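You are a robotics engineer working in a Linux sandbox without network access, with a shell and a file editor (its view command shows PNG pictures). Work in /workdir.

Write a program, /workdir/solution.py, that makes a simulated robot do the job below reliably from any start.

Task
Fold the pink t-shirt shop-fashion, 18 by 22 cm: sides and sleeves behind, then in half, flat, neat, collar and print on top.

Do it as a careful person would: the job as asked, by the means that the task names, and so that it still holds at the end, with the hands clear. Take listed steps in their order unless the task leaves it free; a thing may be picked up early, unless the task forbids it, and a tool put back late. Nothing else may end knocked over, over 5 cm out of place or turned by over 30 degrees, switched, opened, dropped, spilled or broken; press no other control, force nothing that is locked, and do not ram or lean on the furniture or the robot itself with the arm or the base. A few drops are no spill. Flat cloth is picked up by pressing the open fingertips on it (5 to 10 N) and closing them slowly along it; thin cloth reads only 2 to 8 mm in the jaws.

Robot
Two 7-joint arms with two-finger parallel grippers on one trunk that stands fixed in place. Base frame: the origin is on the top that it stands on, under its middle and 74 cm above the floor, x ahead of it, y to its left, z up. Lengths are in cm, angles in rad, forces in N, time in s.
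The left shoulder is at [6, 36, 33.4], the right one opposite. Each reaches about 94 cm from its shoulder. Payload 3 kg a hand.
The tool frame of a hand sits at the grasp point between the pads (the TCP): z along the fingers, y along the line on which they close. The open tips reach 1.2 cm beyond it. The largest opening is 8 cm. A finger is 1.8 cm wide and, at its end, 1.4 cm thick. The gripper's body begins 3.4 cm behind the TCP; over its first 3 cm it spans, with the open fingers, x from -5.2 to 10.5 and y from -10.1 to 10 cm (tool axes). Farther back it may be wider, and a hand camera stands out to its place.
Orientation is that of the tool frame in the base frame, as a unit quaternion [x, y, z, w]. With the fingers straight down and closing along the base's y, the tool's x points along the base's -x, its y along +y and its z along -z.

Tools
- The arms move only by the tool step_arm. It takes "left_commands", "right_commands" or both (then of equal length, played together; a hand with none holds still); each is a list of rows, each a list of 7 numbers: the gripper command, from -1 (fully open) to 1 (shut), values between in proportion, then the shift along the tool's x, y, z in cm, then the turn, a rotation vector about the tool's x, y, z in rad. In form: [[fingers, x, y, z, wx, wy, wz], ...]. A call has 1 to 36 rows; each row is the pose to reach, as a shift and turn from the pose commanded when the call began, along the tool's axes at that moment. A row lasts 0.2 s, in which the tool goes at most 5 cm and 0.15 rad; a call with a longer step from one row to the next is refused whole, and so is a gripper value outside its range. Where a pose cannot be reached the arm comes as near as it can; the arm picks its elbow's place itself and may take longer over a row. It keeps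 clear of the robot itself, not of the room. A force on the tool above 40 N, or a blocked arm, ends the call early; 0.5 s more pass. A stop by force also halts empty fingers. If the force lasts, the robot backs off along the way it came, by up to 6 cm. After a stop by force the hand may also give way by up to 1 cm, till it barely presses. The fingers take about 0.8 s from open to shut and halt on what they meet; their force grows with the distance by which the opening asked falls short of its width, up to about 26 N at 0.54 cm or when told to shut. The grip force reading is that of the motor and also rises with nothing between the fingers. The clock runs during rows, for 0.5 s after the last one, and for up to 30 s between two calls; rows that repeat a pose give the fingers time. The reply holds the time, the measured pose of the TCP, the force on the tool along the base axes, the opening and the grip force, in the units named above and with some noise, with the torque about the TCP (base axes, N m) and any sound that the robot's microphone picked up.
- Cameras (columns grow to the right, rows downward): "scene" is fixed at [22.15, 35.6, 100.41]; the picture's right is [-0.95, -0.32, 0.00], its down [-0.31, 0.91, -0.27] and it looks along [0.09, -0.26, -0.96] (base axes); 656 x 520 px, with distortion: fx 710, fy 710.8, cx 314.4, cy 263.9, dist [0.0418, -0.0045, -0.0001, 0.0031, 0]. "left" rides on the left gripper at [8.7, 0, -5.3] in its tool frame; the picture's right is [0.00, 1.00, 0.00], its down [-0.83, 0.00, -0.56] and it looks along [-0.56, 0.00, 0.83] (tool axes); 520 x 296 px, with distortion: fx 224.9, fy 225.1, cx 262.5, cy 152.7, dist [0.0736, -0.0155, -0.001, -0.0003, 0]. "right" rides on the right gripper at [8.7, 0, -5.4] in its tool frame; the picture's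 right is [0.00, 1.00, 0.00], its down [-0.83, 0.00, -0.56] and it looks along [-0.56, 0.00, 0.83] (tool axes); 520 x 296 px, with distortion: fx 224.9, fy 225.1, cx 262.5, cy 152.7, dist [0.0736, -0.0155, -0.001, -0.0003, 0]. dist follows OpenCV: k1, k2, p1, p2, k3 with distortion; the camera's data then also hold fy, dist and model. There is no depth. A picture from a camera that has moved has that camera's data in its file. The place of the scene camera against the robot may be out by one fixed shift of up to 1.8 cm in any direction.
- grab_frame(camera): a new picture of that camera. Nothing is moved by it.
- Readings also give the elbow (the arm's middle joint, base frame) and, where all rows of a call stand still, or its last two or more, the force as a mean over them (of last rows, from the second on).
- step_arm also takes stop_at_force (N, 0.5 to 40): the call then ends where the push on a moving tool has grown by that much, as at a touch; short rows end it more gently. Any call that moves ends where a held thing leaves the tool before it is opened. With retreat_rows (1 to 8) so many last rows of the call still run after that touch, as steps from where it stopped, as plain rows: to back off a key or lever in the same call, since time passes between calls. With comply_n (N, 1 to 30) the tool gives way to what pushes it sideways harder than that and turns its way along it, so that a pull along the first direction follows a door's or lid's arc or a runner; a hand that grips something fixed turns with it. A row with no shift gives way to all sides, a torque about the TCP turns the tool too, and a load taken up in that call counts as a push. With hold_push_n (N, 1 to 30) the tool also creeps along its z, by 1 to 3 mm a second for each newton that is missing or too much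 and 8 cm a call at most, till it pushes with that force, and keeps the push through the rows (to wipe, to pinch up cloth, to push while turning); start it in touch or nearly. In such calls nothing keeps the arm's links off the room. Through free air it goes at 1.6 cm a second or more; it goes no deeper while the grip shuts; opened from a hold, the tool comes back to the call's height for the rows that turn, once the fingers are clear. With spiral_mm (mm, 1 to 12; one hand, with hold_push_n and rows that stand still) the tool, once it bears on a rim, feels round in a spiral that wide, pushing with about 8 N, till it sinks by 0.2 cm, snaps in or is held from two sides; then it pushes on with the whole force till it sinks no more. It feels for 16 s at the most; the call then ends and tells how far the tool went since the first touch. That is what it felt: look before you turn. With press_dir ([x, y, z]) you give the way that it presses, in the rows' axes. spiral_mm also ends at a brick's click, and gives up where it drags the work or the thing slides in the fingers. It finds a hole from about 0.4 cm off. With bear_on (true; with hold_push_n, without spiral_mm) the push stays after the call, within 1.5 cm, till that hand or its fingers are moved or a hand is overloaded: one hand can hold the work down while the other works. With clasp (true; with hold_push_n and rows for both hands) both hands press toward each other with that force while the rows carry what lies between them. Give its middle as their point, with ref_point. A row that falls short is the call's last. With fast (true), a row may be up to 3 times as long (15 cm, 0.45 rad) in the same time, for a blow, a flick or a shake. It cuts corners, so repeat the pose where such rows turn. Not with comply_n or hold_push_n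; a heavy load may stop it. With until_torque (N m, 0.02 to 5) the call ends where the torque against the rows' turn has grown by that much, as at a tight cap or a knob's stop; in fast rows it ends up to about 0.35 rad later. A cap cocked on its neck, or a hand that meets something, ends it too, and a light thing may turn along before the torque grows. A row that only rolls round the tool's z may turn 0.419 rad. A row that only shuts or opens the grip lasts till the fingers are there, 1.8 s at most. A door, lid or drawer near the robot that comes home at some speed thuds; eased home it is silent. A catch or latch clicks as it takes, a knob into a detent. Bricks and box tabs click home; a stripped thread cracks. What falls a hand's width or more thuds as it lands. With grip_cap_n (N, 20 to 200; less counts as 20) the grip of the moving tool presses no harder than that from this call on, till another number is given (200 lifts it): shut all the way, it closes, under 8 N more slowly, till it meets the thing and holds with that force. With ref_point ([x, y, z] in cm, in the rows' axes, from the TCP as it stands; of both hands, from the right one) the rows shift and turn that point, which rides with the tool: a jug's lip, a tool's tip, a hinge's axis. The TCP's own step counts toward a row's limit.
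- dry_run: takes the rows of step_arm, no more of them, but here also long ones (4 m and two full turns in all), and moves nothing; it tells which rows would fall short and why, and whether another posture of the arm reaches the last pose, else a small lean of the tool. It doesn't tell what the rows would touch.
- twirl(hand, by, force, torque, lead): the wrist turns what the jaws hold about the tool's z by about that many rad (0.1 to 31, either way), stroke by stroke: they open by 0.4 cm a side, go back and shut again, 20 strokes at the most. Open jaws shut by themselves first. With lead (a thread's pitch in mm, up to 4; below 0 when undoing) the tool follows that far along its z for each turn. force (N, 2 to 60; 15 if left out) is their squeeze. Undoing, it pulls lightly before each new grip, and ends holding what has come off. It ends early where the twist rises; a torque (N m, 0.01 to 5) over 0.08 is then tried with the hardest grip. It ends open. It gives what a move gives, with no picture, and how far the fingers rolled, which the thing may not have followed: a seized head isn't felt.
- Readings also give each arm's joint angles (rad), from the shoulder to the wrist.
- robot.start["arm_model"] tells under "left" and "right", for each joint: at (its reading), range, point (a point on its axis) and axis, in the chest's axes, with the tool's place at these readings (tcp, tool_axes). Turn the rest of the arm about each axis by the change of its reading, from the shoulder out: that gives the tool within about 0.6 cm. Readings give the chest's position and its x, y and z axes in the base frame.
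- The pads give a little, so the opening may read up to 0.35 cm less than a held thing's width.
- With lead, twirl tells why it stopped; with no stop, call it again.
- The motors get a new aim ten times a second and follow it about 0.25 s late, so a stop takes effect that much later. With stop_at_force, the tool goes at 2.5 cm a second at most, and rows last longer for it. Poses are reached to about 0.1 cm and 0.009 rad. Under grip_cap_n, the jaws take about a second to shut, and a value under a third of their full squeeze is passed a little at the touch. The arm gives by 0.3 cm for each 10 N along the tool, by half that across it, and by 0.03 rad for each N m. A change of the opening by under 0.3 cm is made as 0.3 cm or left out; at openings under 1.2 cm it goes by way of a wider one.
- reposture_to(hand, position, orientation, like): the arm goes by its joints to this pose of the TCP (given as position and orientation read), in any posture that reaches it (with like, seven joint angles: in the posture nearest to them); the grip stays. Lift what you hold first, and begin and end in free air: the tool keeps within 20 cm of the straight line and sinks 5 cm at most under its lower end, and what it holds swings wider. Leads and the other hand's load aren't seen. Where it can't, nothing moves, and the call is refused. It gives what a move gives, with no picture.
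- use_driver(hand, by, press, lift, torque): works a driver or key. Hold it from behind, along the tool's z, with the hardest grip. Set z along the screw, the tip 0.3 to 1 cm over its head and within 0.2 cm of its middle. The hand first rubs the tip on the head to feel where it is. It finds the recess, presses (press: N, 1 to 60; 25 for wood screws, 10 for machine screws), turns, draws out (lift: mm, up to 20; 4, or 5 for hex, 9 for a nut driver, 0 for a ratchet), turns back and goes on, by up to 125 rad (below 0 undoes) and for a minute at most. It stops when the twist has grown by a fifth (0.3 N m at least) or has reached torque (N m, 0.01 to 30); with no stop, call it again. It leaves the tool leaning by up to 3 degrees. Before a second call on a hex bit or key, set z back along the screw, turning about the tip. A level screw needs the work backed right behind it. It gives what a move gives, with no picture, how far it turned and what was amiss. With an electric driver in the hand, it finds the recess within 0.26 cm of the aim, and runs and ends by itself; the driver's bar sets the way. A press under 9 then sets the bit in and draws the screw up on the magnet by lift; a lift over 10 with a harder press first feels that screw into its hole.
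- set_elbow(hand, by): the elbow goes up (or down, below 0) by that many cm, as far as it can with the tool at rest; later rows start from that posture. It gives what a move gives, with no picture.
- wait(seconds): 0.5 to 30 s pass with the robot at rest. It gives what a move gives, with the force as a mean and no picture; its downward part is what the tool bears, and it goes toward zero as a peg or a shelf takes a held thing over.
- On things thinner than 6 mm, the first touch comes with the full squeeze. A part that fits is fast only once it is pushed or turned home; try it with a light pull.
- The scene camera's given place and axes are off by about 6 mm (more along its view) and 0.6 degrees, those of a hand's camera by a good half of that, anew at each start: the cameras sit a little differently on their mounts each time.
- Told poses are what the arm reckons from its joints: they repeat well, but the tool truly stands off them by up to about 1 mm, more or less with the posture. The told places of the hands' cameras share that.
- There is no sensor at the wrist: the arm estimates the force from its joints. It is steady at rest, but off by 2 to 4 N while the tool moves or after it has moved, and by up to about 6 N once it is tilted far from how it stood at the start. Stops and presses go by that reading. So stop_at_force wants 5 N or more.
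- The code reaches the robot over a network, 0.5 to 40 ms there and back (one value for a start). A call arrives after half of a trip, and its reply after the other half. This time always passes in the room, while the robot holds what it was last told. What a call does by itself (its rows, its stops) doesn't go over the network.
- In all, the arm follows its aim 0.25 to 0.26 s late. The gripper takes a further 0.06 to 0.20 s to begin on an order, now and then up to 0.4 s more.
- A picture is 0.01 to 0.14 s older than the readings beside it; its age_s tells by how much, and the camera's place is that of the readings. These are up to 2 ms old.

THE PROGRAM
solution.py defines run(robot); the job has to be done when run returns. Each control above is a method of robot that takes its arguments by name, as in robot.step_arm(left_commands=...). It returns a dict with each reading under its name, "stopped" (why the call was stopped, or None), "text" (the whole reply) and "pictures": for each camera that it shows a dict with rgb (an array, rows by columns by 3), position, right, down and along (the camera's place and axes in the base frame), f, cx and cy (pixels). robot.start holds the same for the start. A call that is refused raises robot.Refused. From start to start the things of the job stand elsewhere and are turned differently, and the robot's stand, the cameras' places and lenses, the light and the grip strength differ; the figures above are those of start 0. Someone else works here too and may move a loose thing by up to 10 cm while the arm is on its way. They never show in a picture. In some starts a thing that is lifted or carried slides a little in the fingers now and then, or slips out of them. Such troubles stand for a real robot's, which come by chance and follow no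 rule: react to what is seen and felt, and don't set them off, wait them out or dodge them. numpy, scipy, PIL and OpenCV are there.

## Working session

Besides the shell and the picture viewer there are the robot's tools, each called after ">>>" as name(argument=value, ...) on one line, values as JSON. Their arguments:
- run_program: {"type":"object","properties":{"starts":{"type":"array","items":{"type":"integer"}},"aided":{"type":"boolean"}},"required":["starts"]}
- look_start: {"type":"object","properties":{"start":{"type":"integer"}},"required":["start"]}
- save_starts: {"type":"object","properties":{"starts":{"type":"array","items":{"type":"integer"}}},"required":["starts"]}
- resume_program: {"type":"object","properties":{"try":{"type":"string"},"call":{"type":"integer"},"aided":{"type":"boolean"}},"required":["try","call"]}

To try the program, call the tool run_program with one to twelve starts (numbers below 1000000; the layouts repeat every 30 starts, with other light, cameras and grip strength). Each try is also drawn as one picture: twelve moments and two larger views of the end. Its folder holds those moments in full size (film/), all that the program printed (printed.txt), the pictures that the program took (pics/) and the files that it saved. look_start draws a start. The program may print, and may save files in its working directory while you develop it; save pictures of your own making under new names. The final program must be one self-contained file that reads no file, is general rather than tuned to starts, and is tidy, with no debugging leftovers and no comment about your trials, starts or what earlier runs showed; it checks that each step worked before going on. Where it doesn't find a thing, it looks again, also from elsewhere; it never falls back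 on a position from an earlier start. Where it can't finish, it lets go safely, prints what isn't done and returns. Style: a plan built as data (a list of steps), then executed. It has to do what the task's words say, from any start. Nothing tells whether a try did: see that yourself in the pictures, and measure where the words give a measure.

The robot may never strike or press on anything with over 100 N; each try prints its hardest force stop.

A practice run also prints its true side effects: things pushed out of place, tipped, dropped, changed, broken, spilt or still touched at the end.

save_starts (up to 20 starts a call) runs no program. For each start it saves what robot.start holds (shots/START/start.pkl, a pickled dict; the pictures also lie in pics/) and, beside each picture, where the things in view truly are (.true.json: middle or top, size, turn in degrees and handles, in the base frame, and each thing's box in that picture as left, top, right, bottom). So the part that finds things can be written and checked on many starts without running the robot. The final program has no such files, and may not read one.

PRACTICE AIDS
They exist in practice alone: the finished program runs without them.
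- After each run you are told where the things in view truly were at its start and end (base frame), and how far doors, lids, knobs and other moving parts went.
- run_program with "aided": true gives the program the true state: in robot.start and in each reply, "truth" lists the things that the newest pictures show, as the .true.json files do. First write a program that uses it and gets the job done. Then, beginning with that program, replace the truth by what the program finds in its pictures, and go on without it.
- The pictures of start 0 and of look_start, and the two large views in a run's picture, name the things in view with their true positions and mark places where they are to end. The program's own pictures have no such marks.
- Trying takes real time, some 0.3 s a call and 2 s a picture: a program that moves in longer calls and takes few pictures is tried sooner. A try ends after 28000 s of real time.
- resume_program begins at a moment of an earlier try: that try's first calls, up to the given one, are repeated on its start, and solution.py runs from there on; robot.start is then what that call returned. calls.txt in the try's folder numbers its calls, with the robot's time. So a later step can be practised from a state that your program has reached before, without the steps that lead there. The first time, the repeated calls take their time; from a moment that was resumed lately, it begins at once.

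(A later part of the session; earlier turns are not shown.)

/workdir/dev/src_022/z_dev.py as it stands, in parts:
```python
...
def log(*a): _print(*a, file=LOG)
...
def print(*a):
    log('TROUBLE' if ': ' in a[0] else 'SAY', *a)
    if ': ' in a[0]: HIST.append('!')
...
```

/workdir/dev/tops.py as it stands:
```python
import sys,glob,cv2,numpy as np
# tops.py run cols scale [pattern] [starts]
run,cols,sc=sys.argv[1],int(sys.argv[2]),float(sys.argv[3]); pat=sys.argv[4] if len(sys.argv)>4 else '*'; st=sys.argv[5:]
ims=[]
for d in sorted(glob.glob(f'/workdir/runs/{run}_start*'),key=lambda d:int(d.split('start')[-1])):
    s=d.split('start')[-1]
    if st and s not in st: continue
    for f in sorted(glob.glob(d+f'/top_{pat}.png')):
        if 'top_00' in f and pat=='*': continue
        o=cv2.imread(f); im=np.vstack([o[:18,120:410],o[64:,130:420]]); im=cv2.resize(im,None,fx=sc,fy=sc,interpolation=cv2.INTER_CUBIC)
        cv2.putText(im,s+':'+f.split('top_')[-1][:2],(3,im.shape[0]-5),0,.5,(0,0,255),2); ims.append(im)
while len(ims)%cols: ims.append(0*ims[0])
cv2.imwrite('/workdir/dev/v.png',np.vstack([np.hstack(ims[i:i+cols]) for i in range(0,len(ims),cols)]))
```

>>> run_program(starts=[0,30,14,18,23,1,5,8,2,15,26,3], aided=true)

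```text
start 0: the program ran to its end; ended at 323 s after 188 calls; force stops 0; side effects: none; picture: runs/023_start0/film.png
truly, at the start (base frame, cm): pink t-shirt middle [28.0, 33.8, 2.2], its own corners (two of the hem, then the upper outer ends) [[31.8, 29.7, 0.3], [27.3, 34.0, 0.2], [32.9, 38.8, 0.1], [18.4, 26.1, 0.2]], the middle of its top edge [23.3, 37.1, 0.2], 22% lying open; gear clock leaflet middle [50.3, 76.5, 9.3], turned -90.0 degrees
truly, at the end (base frame, cm): pink t-shirt middle [35.2, 1.8, 0.4], its own corners (two of the hem, then the upper outer ends) [[12.0, -10.2, 0.2], [13.5, 18.5, 1.1], [44.0, 19.3, 0.3], [42.3, -21.8, 1.0]], the middle of its top edge [54.0, -0.5, 0.2], 89% lying open
spread lay spread lay lay spread lay lay

start 30: the program ran to its end; ended at 309 s after 180 calls; force stops 0; side effects: none; picture: runs/023_start30/film.png
truly, at the start (base frame, cm): pink t-shirt middle [28.0, 33.8, 2.2], its own corners (two of the hem, then the upper outer ends) [[31.8, 29.7, 0.3], [27.3, 34.0, 0.2], [32.9, 38.8, 0.1], [18.4, 26.1, 0.2]], the middle of its top edge [23.3, 37.1, 0.2], 22% lying open
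truly, at the end (base frame, cm): pink t-shirt middle [38.2, -0.1, 0.6], its own corners (two of the hem, then the upper outer ends) [[13.0, -12.4, 0.2], [22.7, 17.1, 0.7], [50.2, 18.4, 0.6], [41.5, -17.3, 2.4]], the middle of its top edge [55.4, -0.4, 0.2], 81% lying open
spread lay spread lay lay spread lay lay

start 14: the program ran to its end; ended at 308 s after 172 calls; force stops 0; side effects: none; picture: runs/023_start14/film.png
truly, at the start (base frame, cm): pink t-shirt middle [25.0, 52.8, 2.2], its own corners (two of the hem, then the upper outer ends) [[25.1, 47.2, 0.3], [24.6, 53.4, 0.2], [32.0, 53.3, 0.1], [12.7, 53.3, 0.2]], the middle of its top edge [23.6, 58.4, 0.2], 22% lying open
truly, at the end (base frame, cm): pink t-shirt middle [43.6, -0.6, 0.5], its own corners (two of the hem, then the upper outer ends) [[21.3, -18.2, 0.2], [20.8, 13.2, 1.0], [53.8, 14.0, 0.1], [51.9, -17.5, 0.1]], the middle of its top edge [63.4, 0.5, 0.2], 90% lying open
spread spread lay spread spread lay

start 18: the program ran to its end; ended at 332 s after 186 calls; force stops 0; side effects: none; picture: runs/023_start18/film.png
truly, at the start (base frame, cm): pink t-shirt middle [29.6, 32.8, 2.2], its own corners (two of the hem, then the upper outer ends) [[33.6, 28.9, 0.3], [28.9, 32.9, 0.2], [34.1, 38.1, 0.1], [20.5, 24.4, 0.2]], the middle of its top edge [24.6, 35.7, 0.2], 22% lying open; gear clock leaflet middle [60.3, 76.5, 9.3], turned -90.0 degrees
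truly, at the end (base frame, cm): pink t-shirt middle [43.7, 1.5, 0.5], its own corners (two of the hem, then the upper outer ends) [[21.6, -11.3, 1.3], [21.1, 18.3, 1.2], [50.9, 18.1, 0.1], [53.4, -21.1, 0.8]], the middle of its top edge [63.4, 1.4, 0.2], 90% lying open
spread lay lay spread lay spread lay lay

start 23: the program ran to its end; ended at 295 s after 157 calls; force stops 0; side effects: none; picture: runs/023_start23/film.png
truly, at the start (base frame, cm): pink t-shirt middle [31.9, 46.4, 2.2], its own corners (two of the hem, then the upper outer ends) [[34.8, 41.7, 0.3], [31.3, 46.7, 0.2], [37.6, 50.4, 0.1], [21.0, 40.7, 0.2]], the middle of its top edge [27.9, 50.5, 0.2], 22% lying open
truly, at the end (base frame, cm): pink t-shirt middle [34.0, 2.3, 0.8], its own corners (two of the hem, then the upper outer ends) [[49.0, -5.9, 1.1], [26.6, -24.7, 1.0], [49.1, -6.2, 0.1], [32.4, 26.2, 0.3]], the middle of its top edge [37.4, 17.3, 0.2], 49% lying open
! spread spread spread spread spread

start 1: the program ran to its end; ended at 358 s after 201 calls; force stops 0; side effects: none; picture: runs/023_start1/film.png
truly, at the start (base frame, cm): pink t-shirt middle [29.2, 36.5, 2.2], its own corners (two of the hem, then the upper outer ends) [[33.5, 32.9, 0.3], [28.5, 36.6, 0.2], [33.5, 42.1, 0.1], [20.7, 27.7, 0.2]], the middle of its top edge [24.1, 39.2, 0.2], 22% lying open
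truly, at the end (base frame, cm): pink t-shirt middle [39.2, 1.1, 0.4], its own corners (two of the hem, then the upper outer ends) [[16.8, -12.9, 0.2], [17.2, 17.9, 1.5], [50.0, 23.9, 1.5], [49.4, -22.8, 1.1]], the middle of its top edge [57.9, 0.2, 0.2], 92% lying open
spread lay lay spread lay spread lay spread lay

start 5: the program ran to its end; ended at 309 s after 179 calls; force stops 0; side effects: none; picture: runs/023_start5/film.png
truly, at the start (base frame, cm): pink t-shirt middle [25.8, 23.6, 2.2], its own corners (two of the hem, then the upper outer ends) [[28.3, 18.6, 0.3], [25.2, 24.0, 0.2], [31.9, 27.1, 0.1], [14.5, 18.8, 0.2]], the middle of its top edge [22.2, 28.1, 0.2], 22% lying open; gear clock leaflet middle [55.4, 71.5, 9.3], turned -90.0 degrees
truly, at the end (base frame, cm): pink t-shirt middle [39.7, -1.2, 0.3], its own corners (two of the hem, then the upper outer ends) [[16.8, -17.2, 1.2], [18.1, 13.3, 0.9], [51.3, 22.6, 0.7], [50.2, -24.5, 0.7]], the middle of its top edge [58.5, -0.8, 0.2], 92% lying open
! spread spread spread lay spread lay spread lay

start 8: the program ran to its end; ended at 403 s after 226 calls; force stops 0; side effects: none; picture: runs/023_start8/film.png
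truly, at the start (base frame, cm): pink t-shirt middle [29.0, 20.4, 2.2], its own corners (two of the hem, then the upper outer ends) [[30.4, 15.0, 0.3], [28.6, 20.9, 0.2], [35.8, 22.4, 0.1], [16.9, 18.3, 0.2]], the middle of its top edge [26.5, 25.6, 0.2], 22% lying open; gear clock leaflet middle [55.4, 71.5, 9.3], turned -90.0 degrees
truly, at the end (base frame, cm): pink t-shirt middle [39.4, -1.2, 0.4], its own corners (two of the hem, then the upper outer ends) [[16.6, -17.2, 0.7], [17.4, 13.1, 0.8], [51.1, 23.2, 1.0], [46.2, -14.6, 1.9]], the middle of its top edge [58.7, -1.1, 0.2], 93% lying open
spread spread spread lay spread lay spread lay lay

start 2: the program ran to its end; ended at 340 s after 187 calls; force stops 0; side effects: none; picture: runs/023_start2/film.png
truly, at the start (base frame, cm): pink t-shirt middle [32.2, 25.9, 2.2], its own corners (two of the hem, then the upper outer ends) [[33.6, 20.5, 0.3], [31.7, 26.4, 0.2], [38.9, 27.9, 0.1], [20.1, 23.7, 0.2]], the middle of its top edge [29.7, 31.1, 0.2], 22% lying open
truly, at the end (base frame, cm): pink t-shirt middle [43.5, -0.7, 0.3], its own corners (two of the hem, then the upper outer ends) [[21.6, -18.3, 1.2], [20.4, 12.8, 0.3], [51.4, 22.7, 1.0], [55.6, -23.9, 0.6]], the middle of its top edge [63.3, 1.1, 0.2], 96% lying open
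spread lay spread lay spread lay spread lay

start 15: the program ran to its end; ended at 334 s after 192 calls; force stops 0; side effects: none; picture: runs/023_start15/film.png
truly, at the start (base frame, cm): pink t-shirt middle [29.0, 29.6, 2.2], its own corners (two of the hem, then the upper outer ends) [[33.2, 25.9, 0.3], [28.3, 29.7, 0.2], [33.3, 35.1, 0.1], [20.3, 20.9, 0.2]], the middle of its top edge [23.9, 32.3, 0.2], 22% lying open; gear clock leaflet middle [55.4, 71.5, 9.3], turned -90.0 degrees
truly, at the end (base frame, cm): pink t-shirt middle [39.3, -1.6, 0.4], its own corners (two of the hem, then the upper outer ends) [[17.9, -20.3, 0.2], [16.4, 10.8, 0.9], [47.1, 20.7, 0.1], [51.8, -23.7, 0.3]], the middle of its top edge [59.0, 0.6, 0.2], 93% lying open
spread lay spread lay spread lay spread lay

start 26: the program ran to its end; ended at 320 s after 183 calls; force stops 0; side effects: none; picture: runs/023_start26/film.png
truly, at the start (base frame, cm): pink t-shirt middle [29.0, 20.0, 2.2], its own corners (two of the hem, then the upper outer ends) [[32.0, 15.3, 0.3], [28.4, 20.4, 0.2], [34.7, 24.1, 0.1], [18.2, 14.1, 0.2]], the middle of its top edge [24.9, 24.1, 0.2], 22% lying open; gear clock leaflet middle [55.3, 71.5, 9.3], turned -90.0 degrees
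truly, at the end (base frame, cm): pink t-shirt middle [32.7, -1.6, 0.7], its own corners (two of the hem, then the upper outer ends) [[44.4, 0.2, 0.9], [26.5, 24.5, 0.4], [50.5, 11.5, 0.4], [24.8, -25.5, 3.3]], the middle of its top edge [42.2, -13.6, 0.2], 56% lying open
spread lay lay spread lay spread spread

start 3: the program ran to its end; ended at 357 s after 202 calls; force stops 0; side effects: none; picture: runs/023_start3/film.png
truly, at the start (base frame, cm): pink t-shirt middle [35.5, 28.7, 2.2], its own corners (two of the hem, then the upper outer ends) [[38.5, 24.0, 0.3], [34.9, 29.0, 0.2], [41.2, 32.8, 0.1], [24.7, 22.8, 0.2]], the middle of its top edge [31.4, 32.8, 0.2], 22% lying open; gear clock leaflet middle [60.4, 71.5, 9.3], turned -90.0 degrees
truly, at the end (base frame, cm): pink t-shirt middle [43.6, 1.9, 0.3], its own corners (two of the hem, then the upper outer ends) [[21.0, -11.2, 0.8], [21.7, 19.1, 1.3], [54.6, 24.3, 0.4], [53.8, -22.7, 0.6]], the middle of its top edge [63.3, 0.9, 0.2], 93% lying open
spread lay spread lay spread lay spread lay
```

```bash
cd /workdir/dev; cat > ex.py <<'E'
import sys,glob,re
for d in sorted(glob.glob(f'../runs/{sys.argv[1]}_start*'),key=lambda d:int(d.split('start')[-1])):
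    out=[];p=None;k=0
    for l in open(d+'/log.txt'):
        if l.startswith('PARAMS'): p=l.split()[1:]
        if l.startswith('TROUBLE'): out.append('!'+l.split(': ')[1][:50].strip())
        if l.startswith('LOOK'):
            w=l.split(); f=eval(re.search(r'fits (\[.*?\])',l)[1])
            if w[1]=='spread': out.append(f'\n   {k}:S p{p[0]} A{w[3]} y{f[0]}')
            if w[1]=='lay': out.append(f'| {k}:L u{p[1]} A{w[3]} w{f[1]} pr{w[8]}')
            k+=1
    print(d.split('start')[-1],*out)
E
python ex.py 023; python tops.py 023 8 0.78 '*spread'
```

```text
0 
   1:S p4.5 A1044 y0.34 | 2:L u12.5 A1331 w1.88 pr0.0 
   3:S p0 A934 y0.36 | 4:L u14.5 A1364 w1.23 pr0.0 | 5:L u12.5 A1309 w1.94 pr0.0 
   6:S p4.5 A951 y0.38 | 7:L u14.5 A1346 w1.46 pr0.0 | 8:L u12.5 A1334 w1.59 pr0.0
1 
   1:S p0 A858 y0.69 | 2:L u14.5 A1282 w1.8 pr0.0 | 3:L u12.5 A1341 w1.96 pr0.0 
   4:S p4.5 A907 y0.41 | 5:L u14.5 A1390 w1.14 pr0.0 
   6:S p0 A1088 y0.39 | 7:L u16.5 A1456 w0.6 pr0.0 
   8:S p4.5 A944 y0.41 | 9:L u16.5 A1376 w1.1 pr0.0
2 
   1:S p4.5 A1131 y0.34 | 2:L u14.5 A1444 w0.7 pr0.0 
   3:S p0 A924 y0.42 | 4:L u16.5 A1407 w0.93 pr0.0 
   5:S p4.5 A923 y0.44 | 6:L u16.5 A1380 w1.07 pr0.0 
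   7:S p0 A980 y0.35 | 8:L u12.5 A1424 w0.82 pr0.0
3 
   1:S p0 A915 y0.47 | 2:L u16.5 A1445 w0.73 pr0.0 
   3:S p4.5 A895 y0.52 | 4:L u16.5 A1384 w1.09 pr0.0 
   5:S p0 A1012 y0.43 | 6:L u12.5 A1408 w0.94 pr0.0 
   7:S p4.5 A975 y0.42 | 8:L u12.5 A1393 w1.03 pr0.0
5 !stopped in row 1 (right hand) 
   1:S p0 A352 y4.29 
   2:S p4.5 A604 y1.72 
   3:S p0 A959 y0.43 | 4:L u14.5 A1434 w0.79 pr0.0 
   5:S p4.5 A935 y0.46 | 6:L u14.5 A1401 w1.02 pr0.0 
   7:S p0 A987 y0.46 | 8:L u16.5 A1397 w0.97 pr0.0
8 
   1:S p4.5 A512 y2.33 
   2:S p0 A565 y2.01 
   3:S p4.5 A804 y0.7 | 4:L u16.5 A790 w7.24 pr0.0 
   5:S p0 A940 y0.59 | 6:L u12.5 A1312 w1.89 pr0.0 
   7:S p4.5 A898 y0.37 | 8:L u12.5 A1374 w1.5 pr0.0 | 9:L u16 A1391 w1.46 pr0.0
14 
   1:S p4.5 A495 y1.1 
   2:S p0 A1034 y0.48 | 3:L u16.5 A1455 w0.88 pr0.0 
   4:S p4.5 A1058 y1.74 
   5:S p0 A999 y0.52 | 6:L u12.5 A1390 w1.8 pr0.0
15 
   1:S p0 A978 y0.46 | 2:L u16.5 A1444 w0.88 pr0.0 
   3:S p4.5 A951 y0.57 | 4:L u16.5 A1412 w0.95 pr0.0 
   5:S p0 A934 y0.52 | 6:L u12.5 A1395 w1.04 pr0.0 
   7:S p4.5 A930 y0.38 | 8:L u12.5 A1414 w0.9 pr0.0
18 
   1:S p4.5 A827 y0.55 | 2:L u12.5 A1390 w1.17 pr0.0 | 3:L u16 A1394 w1.01 pr0.0 
   4:S p0 A1039 y0.39 | 5:L u14.5 A1443 w0.65 pr0.0 
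   6:S p4.5 A1046 y0.31 | 7:L u14.5 A1365 w1.19 pr0.0 | 8:L u12.5 A1331 w1.82 pr0.0
23 !stopped in row 6 (left hand) 
   1:S p0 A398 y2.49 
   2:S p4.5 A679 y1.66 
   3:S p0 A663 y1.59 
   4:S p4.5 A505 y1.78 
   5:S p0 A738 y1.45
26 
   1:S p4.5 A845 y0.56 | 2:L u14.5 A1263 w1.9 pr0.0 | 3:L u12.5 A1370 w1.25 pr0.0 
   4:S p0 A902 y0.53 | 5:L u16.5 A1384 w0.98 pr0.0 
   6:S p4.5 A948 y1.43 
   7:S p0 A798 y0.92
30 
   1:S p4.5 A789 y0.59 | 2:L u12.5 A1314 w2.05 pr0.0 
   3:S p0 A869 y0.72 | 4:L u14.5 A1343 w1.33 pr0.0 | 5:L u12.5 A1293 w2.09 pr0.0 
   6:S p4.5 A870 y0.52 | 7:L u14.5 A1227 w2.28 pr0.0 | 8:L u12.5 A1214 w2.39 pr0.0
```

View /workdir/dev/v.png

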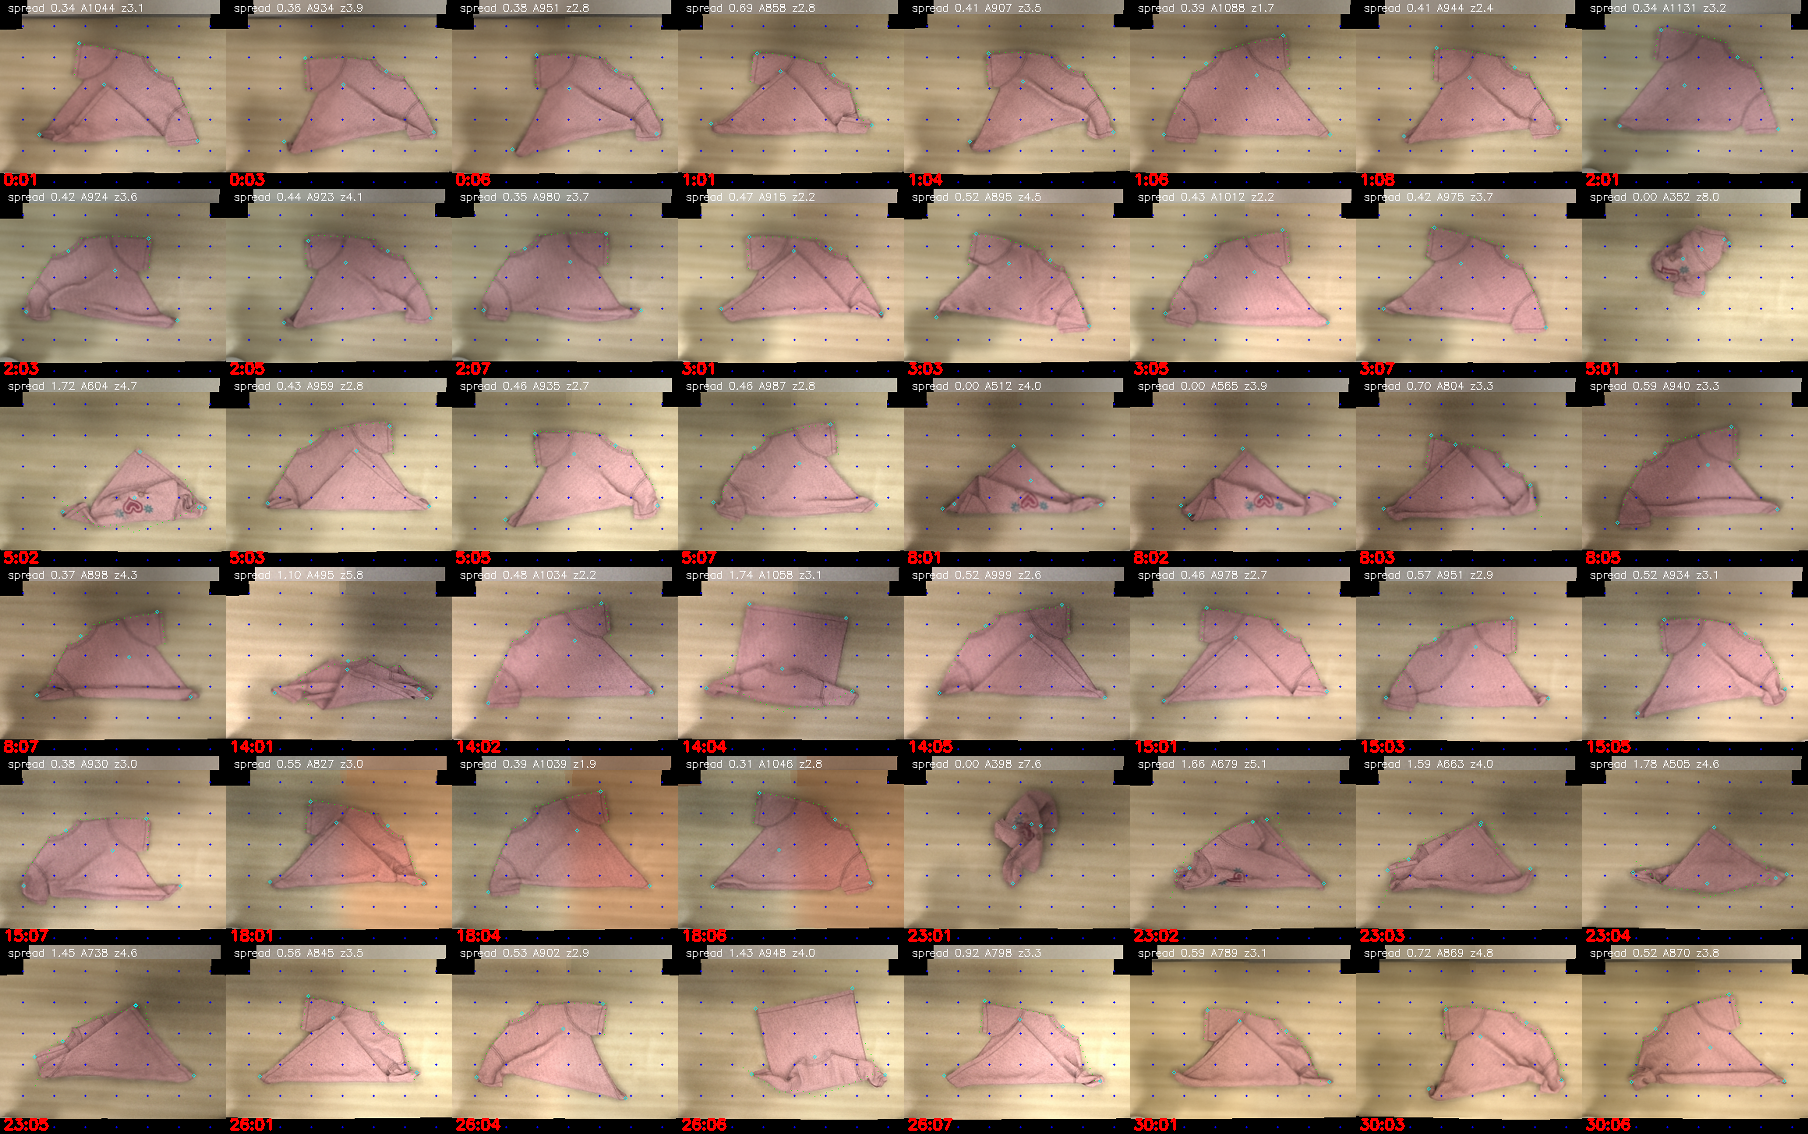

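```bash
cd /workdir/dev; python spr.py 023 | awk '/^[0-9]/{p=($1==23||$1==8||$1==5||$1==14||$1==26)} p' | cut -c1-420; grep -h -B2 "^TROUBLE" ../runs/023_start{5,23}/log.txt | sed -E 's/ E\[[^]]*\]//g' | cut -c1-330; python tops.py 023 8 0.78 '*lay'
```

```text
5 
    [hold hemB@13 low slvB z34 pick slvB e1.2 z35] o0.15 TROUBLE spread the shirt out: stopped in row 1 (ri => spread area 352 print 3.7 y4.29 
    [hold hemA@1 low slvA z27 pick slvA e1.9 z26] o0.28 => spread area 604 print 21.8 y1.72 
    [hold slvA@1 low hemA z27 pick hemA e1.7 z28] o0.31 => spread area 959 print 0.0 y0.43 
    [hold slvB@2 low hemB z26 pick hemB e0.4 z26] o0.25 => spread area 935 print 0.0 y0.46 
    [hold slvA@3 low hemA z25 pick hemA e1.2 z26] o0.25 => spread area 987 print 0.0 y0.46
8 
    [hold hemB@12 low slvB z36 pick slvB e1.2 z36] o0.31 [hold slvB@1 low hemB z28 pick hemB e0.4 z28] o0.00 [hold slvB@1 low hemB z28 pick hemB e0.9 z28] o0.26 => spread area 512 print 10.2 y2.33 
    [hold slvB@1 low hemB z24 pick hemB e0.2 z24] o0.34 => spread area 565 print 21.5 y2.01 
    [hold hemB@2 low slvB z28 pick slvB e1.5 z28] o0.29 => spread area 804 print 0.0 y0.7 
    [hold slvA@3 low hemA z27 pick hemA e0.9 z27] o0.34 => spread area 940 print 0.0 y0.59 
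    [hold hemA@2 low slvA z27 none] [hold hemA@2 low slvA z27 none] [hold hemA@2 low slvA z27 pick slvA e1.0 z27] o0.26 => spread area 898 print 0.0 y0.37
14 
    [hold slvA@3 low hemA z44 pick hemA e4.2 z44] o0.38 [hold slvB@2 low slvA z28 pick slvA e1.1 z28] o0.26 => spread area 495 print 0.0 y1.1 
    [hold hemA@2 low slvA z26 none] [hold hemA@2 low slvA z26 none] [hold hemA@2 low slvA z26 pick slvA e2.1 z26] o0.29 => spread area 1034 print 0.0 y0.48 
    [hold slvB@2 low hemB z25 pick slvA e0.9 z26] o0.26 => spread area 1058 print 0.0 y1.74 
    [hold slvA@1 low hemA z25 pick hemA e0.7 z25] o0.00 [hold slvA@1 low hemA z25 pick hemA e0.8 z25] o0.38 [hold hemA@2 low slvA z28 pick slvA e0.6 z28] o0.22 => spread area 999 print 0.0 y0.52
23 
    [hold hemB@12 low slvB z35 pick slvB e1.0 z35] o0.27 [hold slvB@2 low hemB z26 pick hemB e1.5 z27] o0.11 TROUBLE spread the shirt out: stopped in row 6 (le => spread area 398 print 9.3 y2.49 
    [hold hemB@4 low slvB z29 pick slvB e8.3 z30] o0.32 => spread area 679 print 6.2 y1.66 
    [hold slvB@3 low hemB z28 pick hemB e2.3 z27] o0.25 => spread area 663 print 0.0 y1.59 
    [hold slvB@2 low hemB z26 pick hemB e0.3 z26] o0.29 => spread area 505 print 0.0 y1.78 
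    [hold hemB@2 low slvB z25 pick slvB e0.9 z25] o0.00 [hold hemB@2 low slvB z25 pick slvB e0.4 z25] o0.00 [hold hemB@2 low slvB z24 pick slvB e6.3 z26] o0.36 [hold slvB@8 low hemB z28 pick hemB e0.8 z28] o0.25 => spread area 738 print 0.0 y1.45
26 
    [hold hemB@15 low slvB z34 pick slvB e1.1 z34] o0.26 [hold slvB@2 low hemB z27 pick hemB e2.0 z27] o0.00 [hold slvB@2 low hemB z27 pick hemB e0.8 z27] o0.26 => spread area 845 print 0.0 y0.56 
    [hold slvA@3 low hemA z25 pick hemA e1.0 z25] o0.26 => spread area 902 print 0.0 y0.53 
    [hold slvB@3 low hemB z25 none] [hold slvB@3 low hemB z25 pick slvA e1.3 z26] o0.26 => spread area 948 print 0.0 y1.43 
    [hold slvB@1 low hemB z25 none] [hold slvB@1 low hemB z25 pick hemB e0.9 z25] o0.22 => spread area 798 print 0.0 y0.92
[hand_over] t=38.5 real=396   | l [45.0, 28.0, 60.0, -44.9, 20.1, 0.2] F[0.3, 0.7, 0.6] o0.5 g20.9 q[0.4, -0.6, -0.2, 2.1, 0.1, 1.4, -0.6] | r [45.0, 2.1, 54.1, 74.8, 49.9, -0.0] F[1.8, -4.8, 1.9] o0.15 g21.3 q[0.6, -0.4, 0.1, 2.2, 0.8, 0.7, -1.1]
[hand_over] t=39.4 real=426 stopped in row 1 (right hand): the held thing left the tool; the commanded pose is now the  | l [45.0, 28.0, 60.0, -44.9, 20.1, 0.2] F[0.3, 0.7, 0.9] o7.97 g0.2 q[0.4, -0.6, -0.2, 2.1, 0.1, 1.4, -0.6] | r [45.0, 2.1, 54.2, 74.8, 49.9, -0.0] F[1.4, -5.3, 2.2] o0.0 g16.4 q[0.6, -0.4, 0.1, 2.2, 0.8, 0.7,
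TROUBLE spread the shirt out: stopped in row 1 (right hand): the held thing left the tool; the commanded pose is now the measured one
--
[catch_lowest_corner] t=54.4 real=435   | l [45.7, -28.1, 28.4, -90.0, 86.8, -0.1] F[-2.6, -0.7, 2.4] o0.11 g43.7 q[0.8, 0.5, 0.2, 1.8, 2.2, 0.9, -2.6] | r [44.8, -27.9, 75.0, 40.0, 45.4, -0.2] F[2.6, -0.7, 0.4] o0.27 g31.7 q[0.2, -0.7, -0.1, 1.9, 0.4, 1.3, -0.6]
[spread] t=56.0 real=451 stopped in row 6 (left hand): the held thing left the tool; the commanded pose is now the   | l [46.5, -10.7, 33.5, -76.8, 68.6, 0.2] F[-1.9, -1.2, 0.5] o0.0 g31.6 q[0.7, 0.0, 0.1, 2.2, 2.0, 0.6, -2.3] | r [45.8, -27.0, 64.9, 43.0, 40.1, -0.1] F[0.4, -0.8, 1.2] o0.27 g31.1 q[0.2, -0.7, -0.1, 2.1, 0.4, 1.
TROUBLE spread the shirt out: stopped in row 6 (left hand): the held thing left the tool; the commanded pose is now the measured one
```

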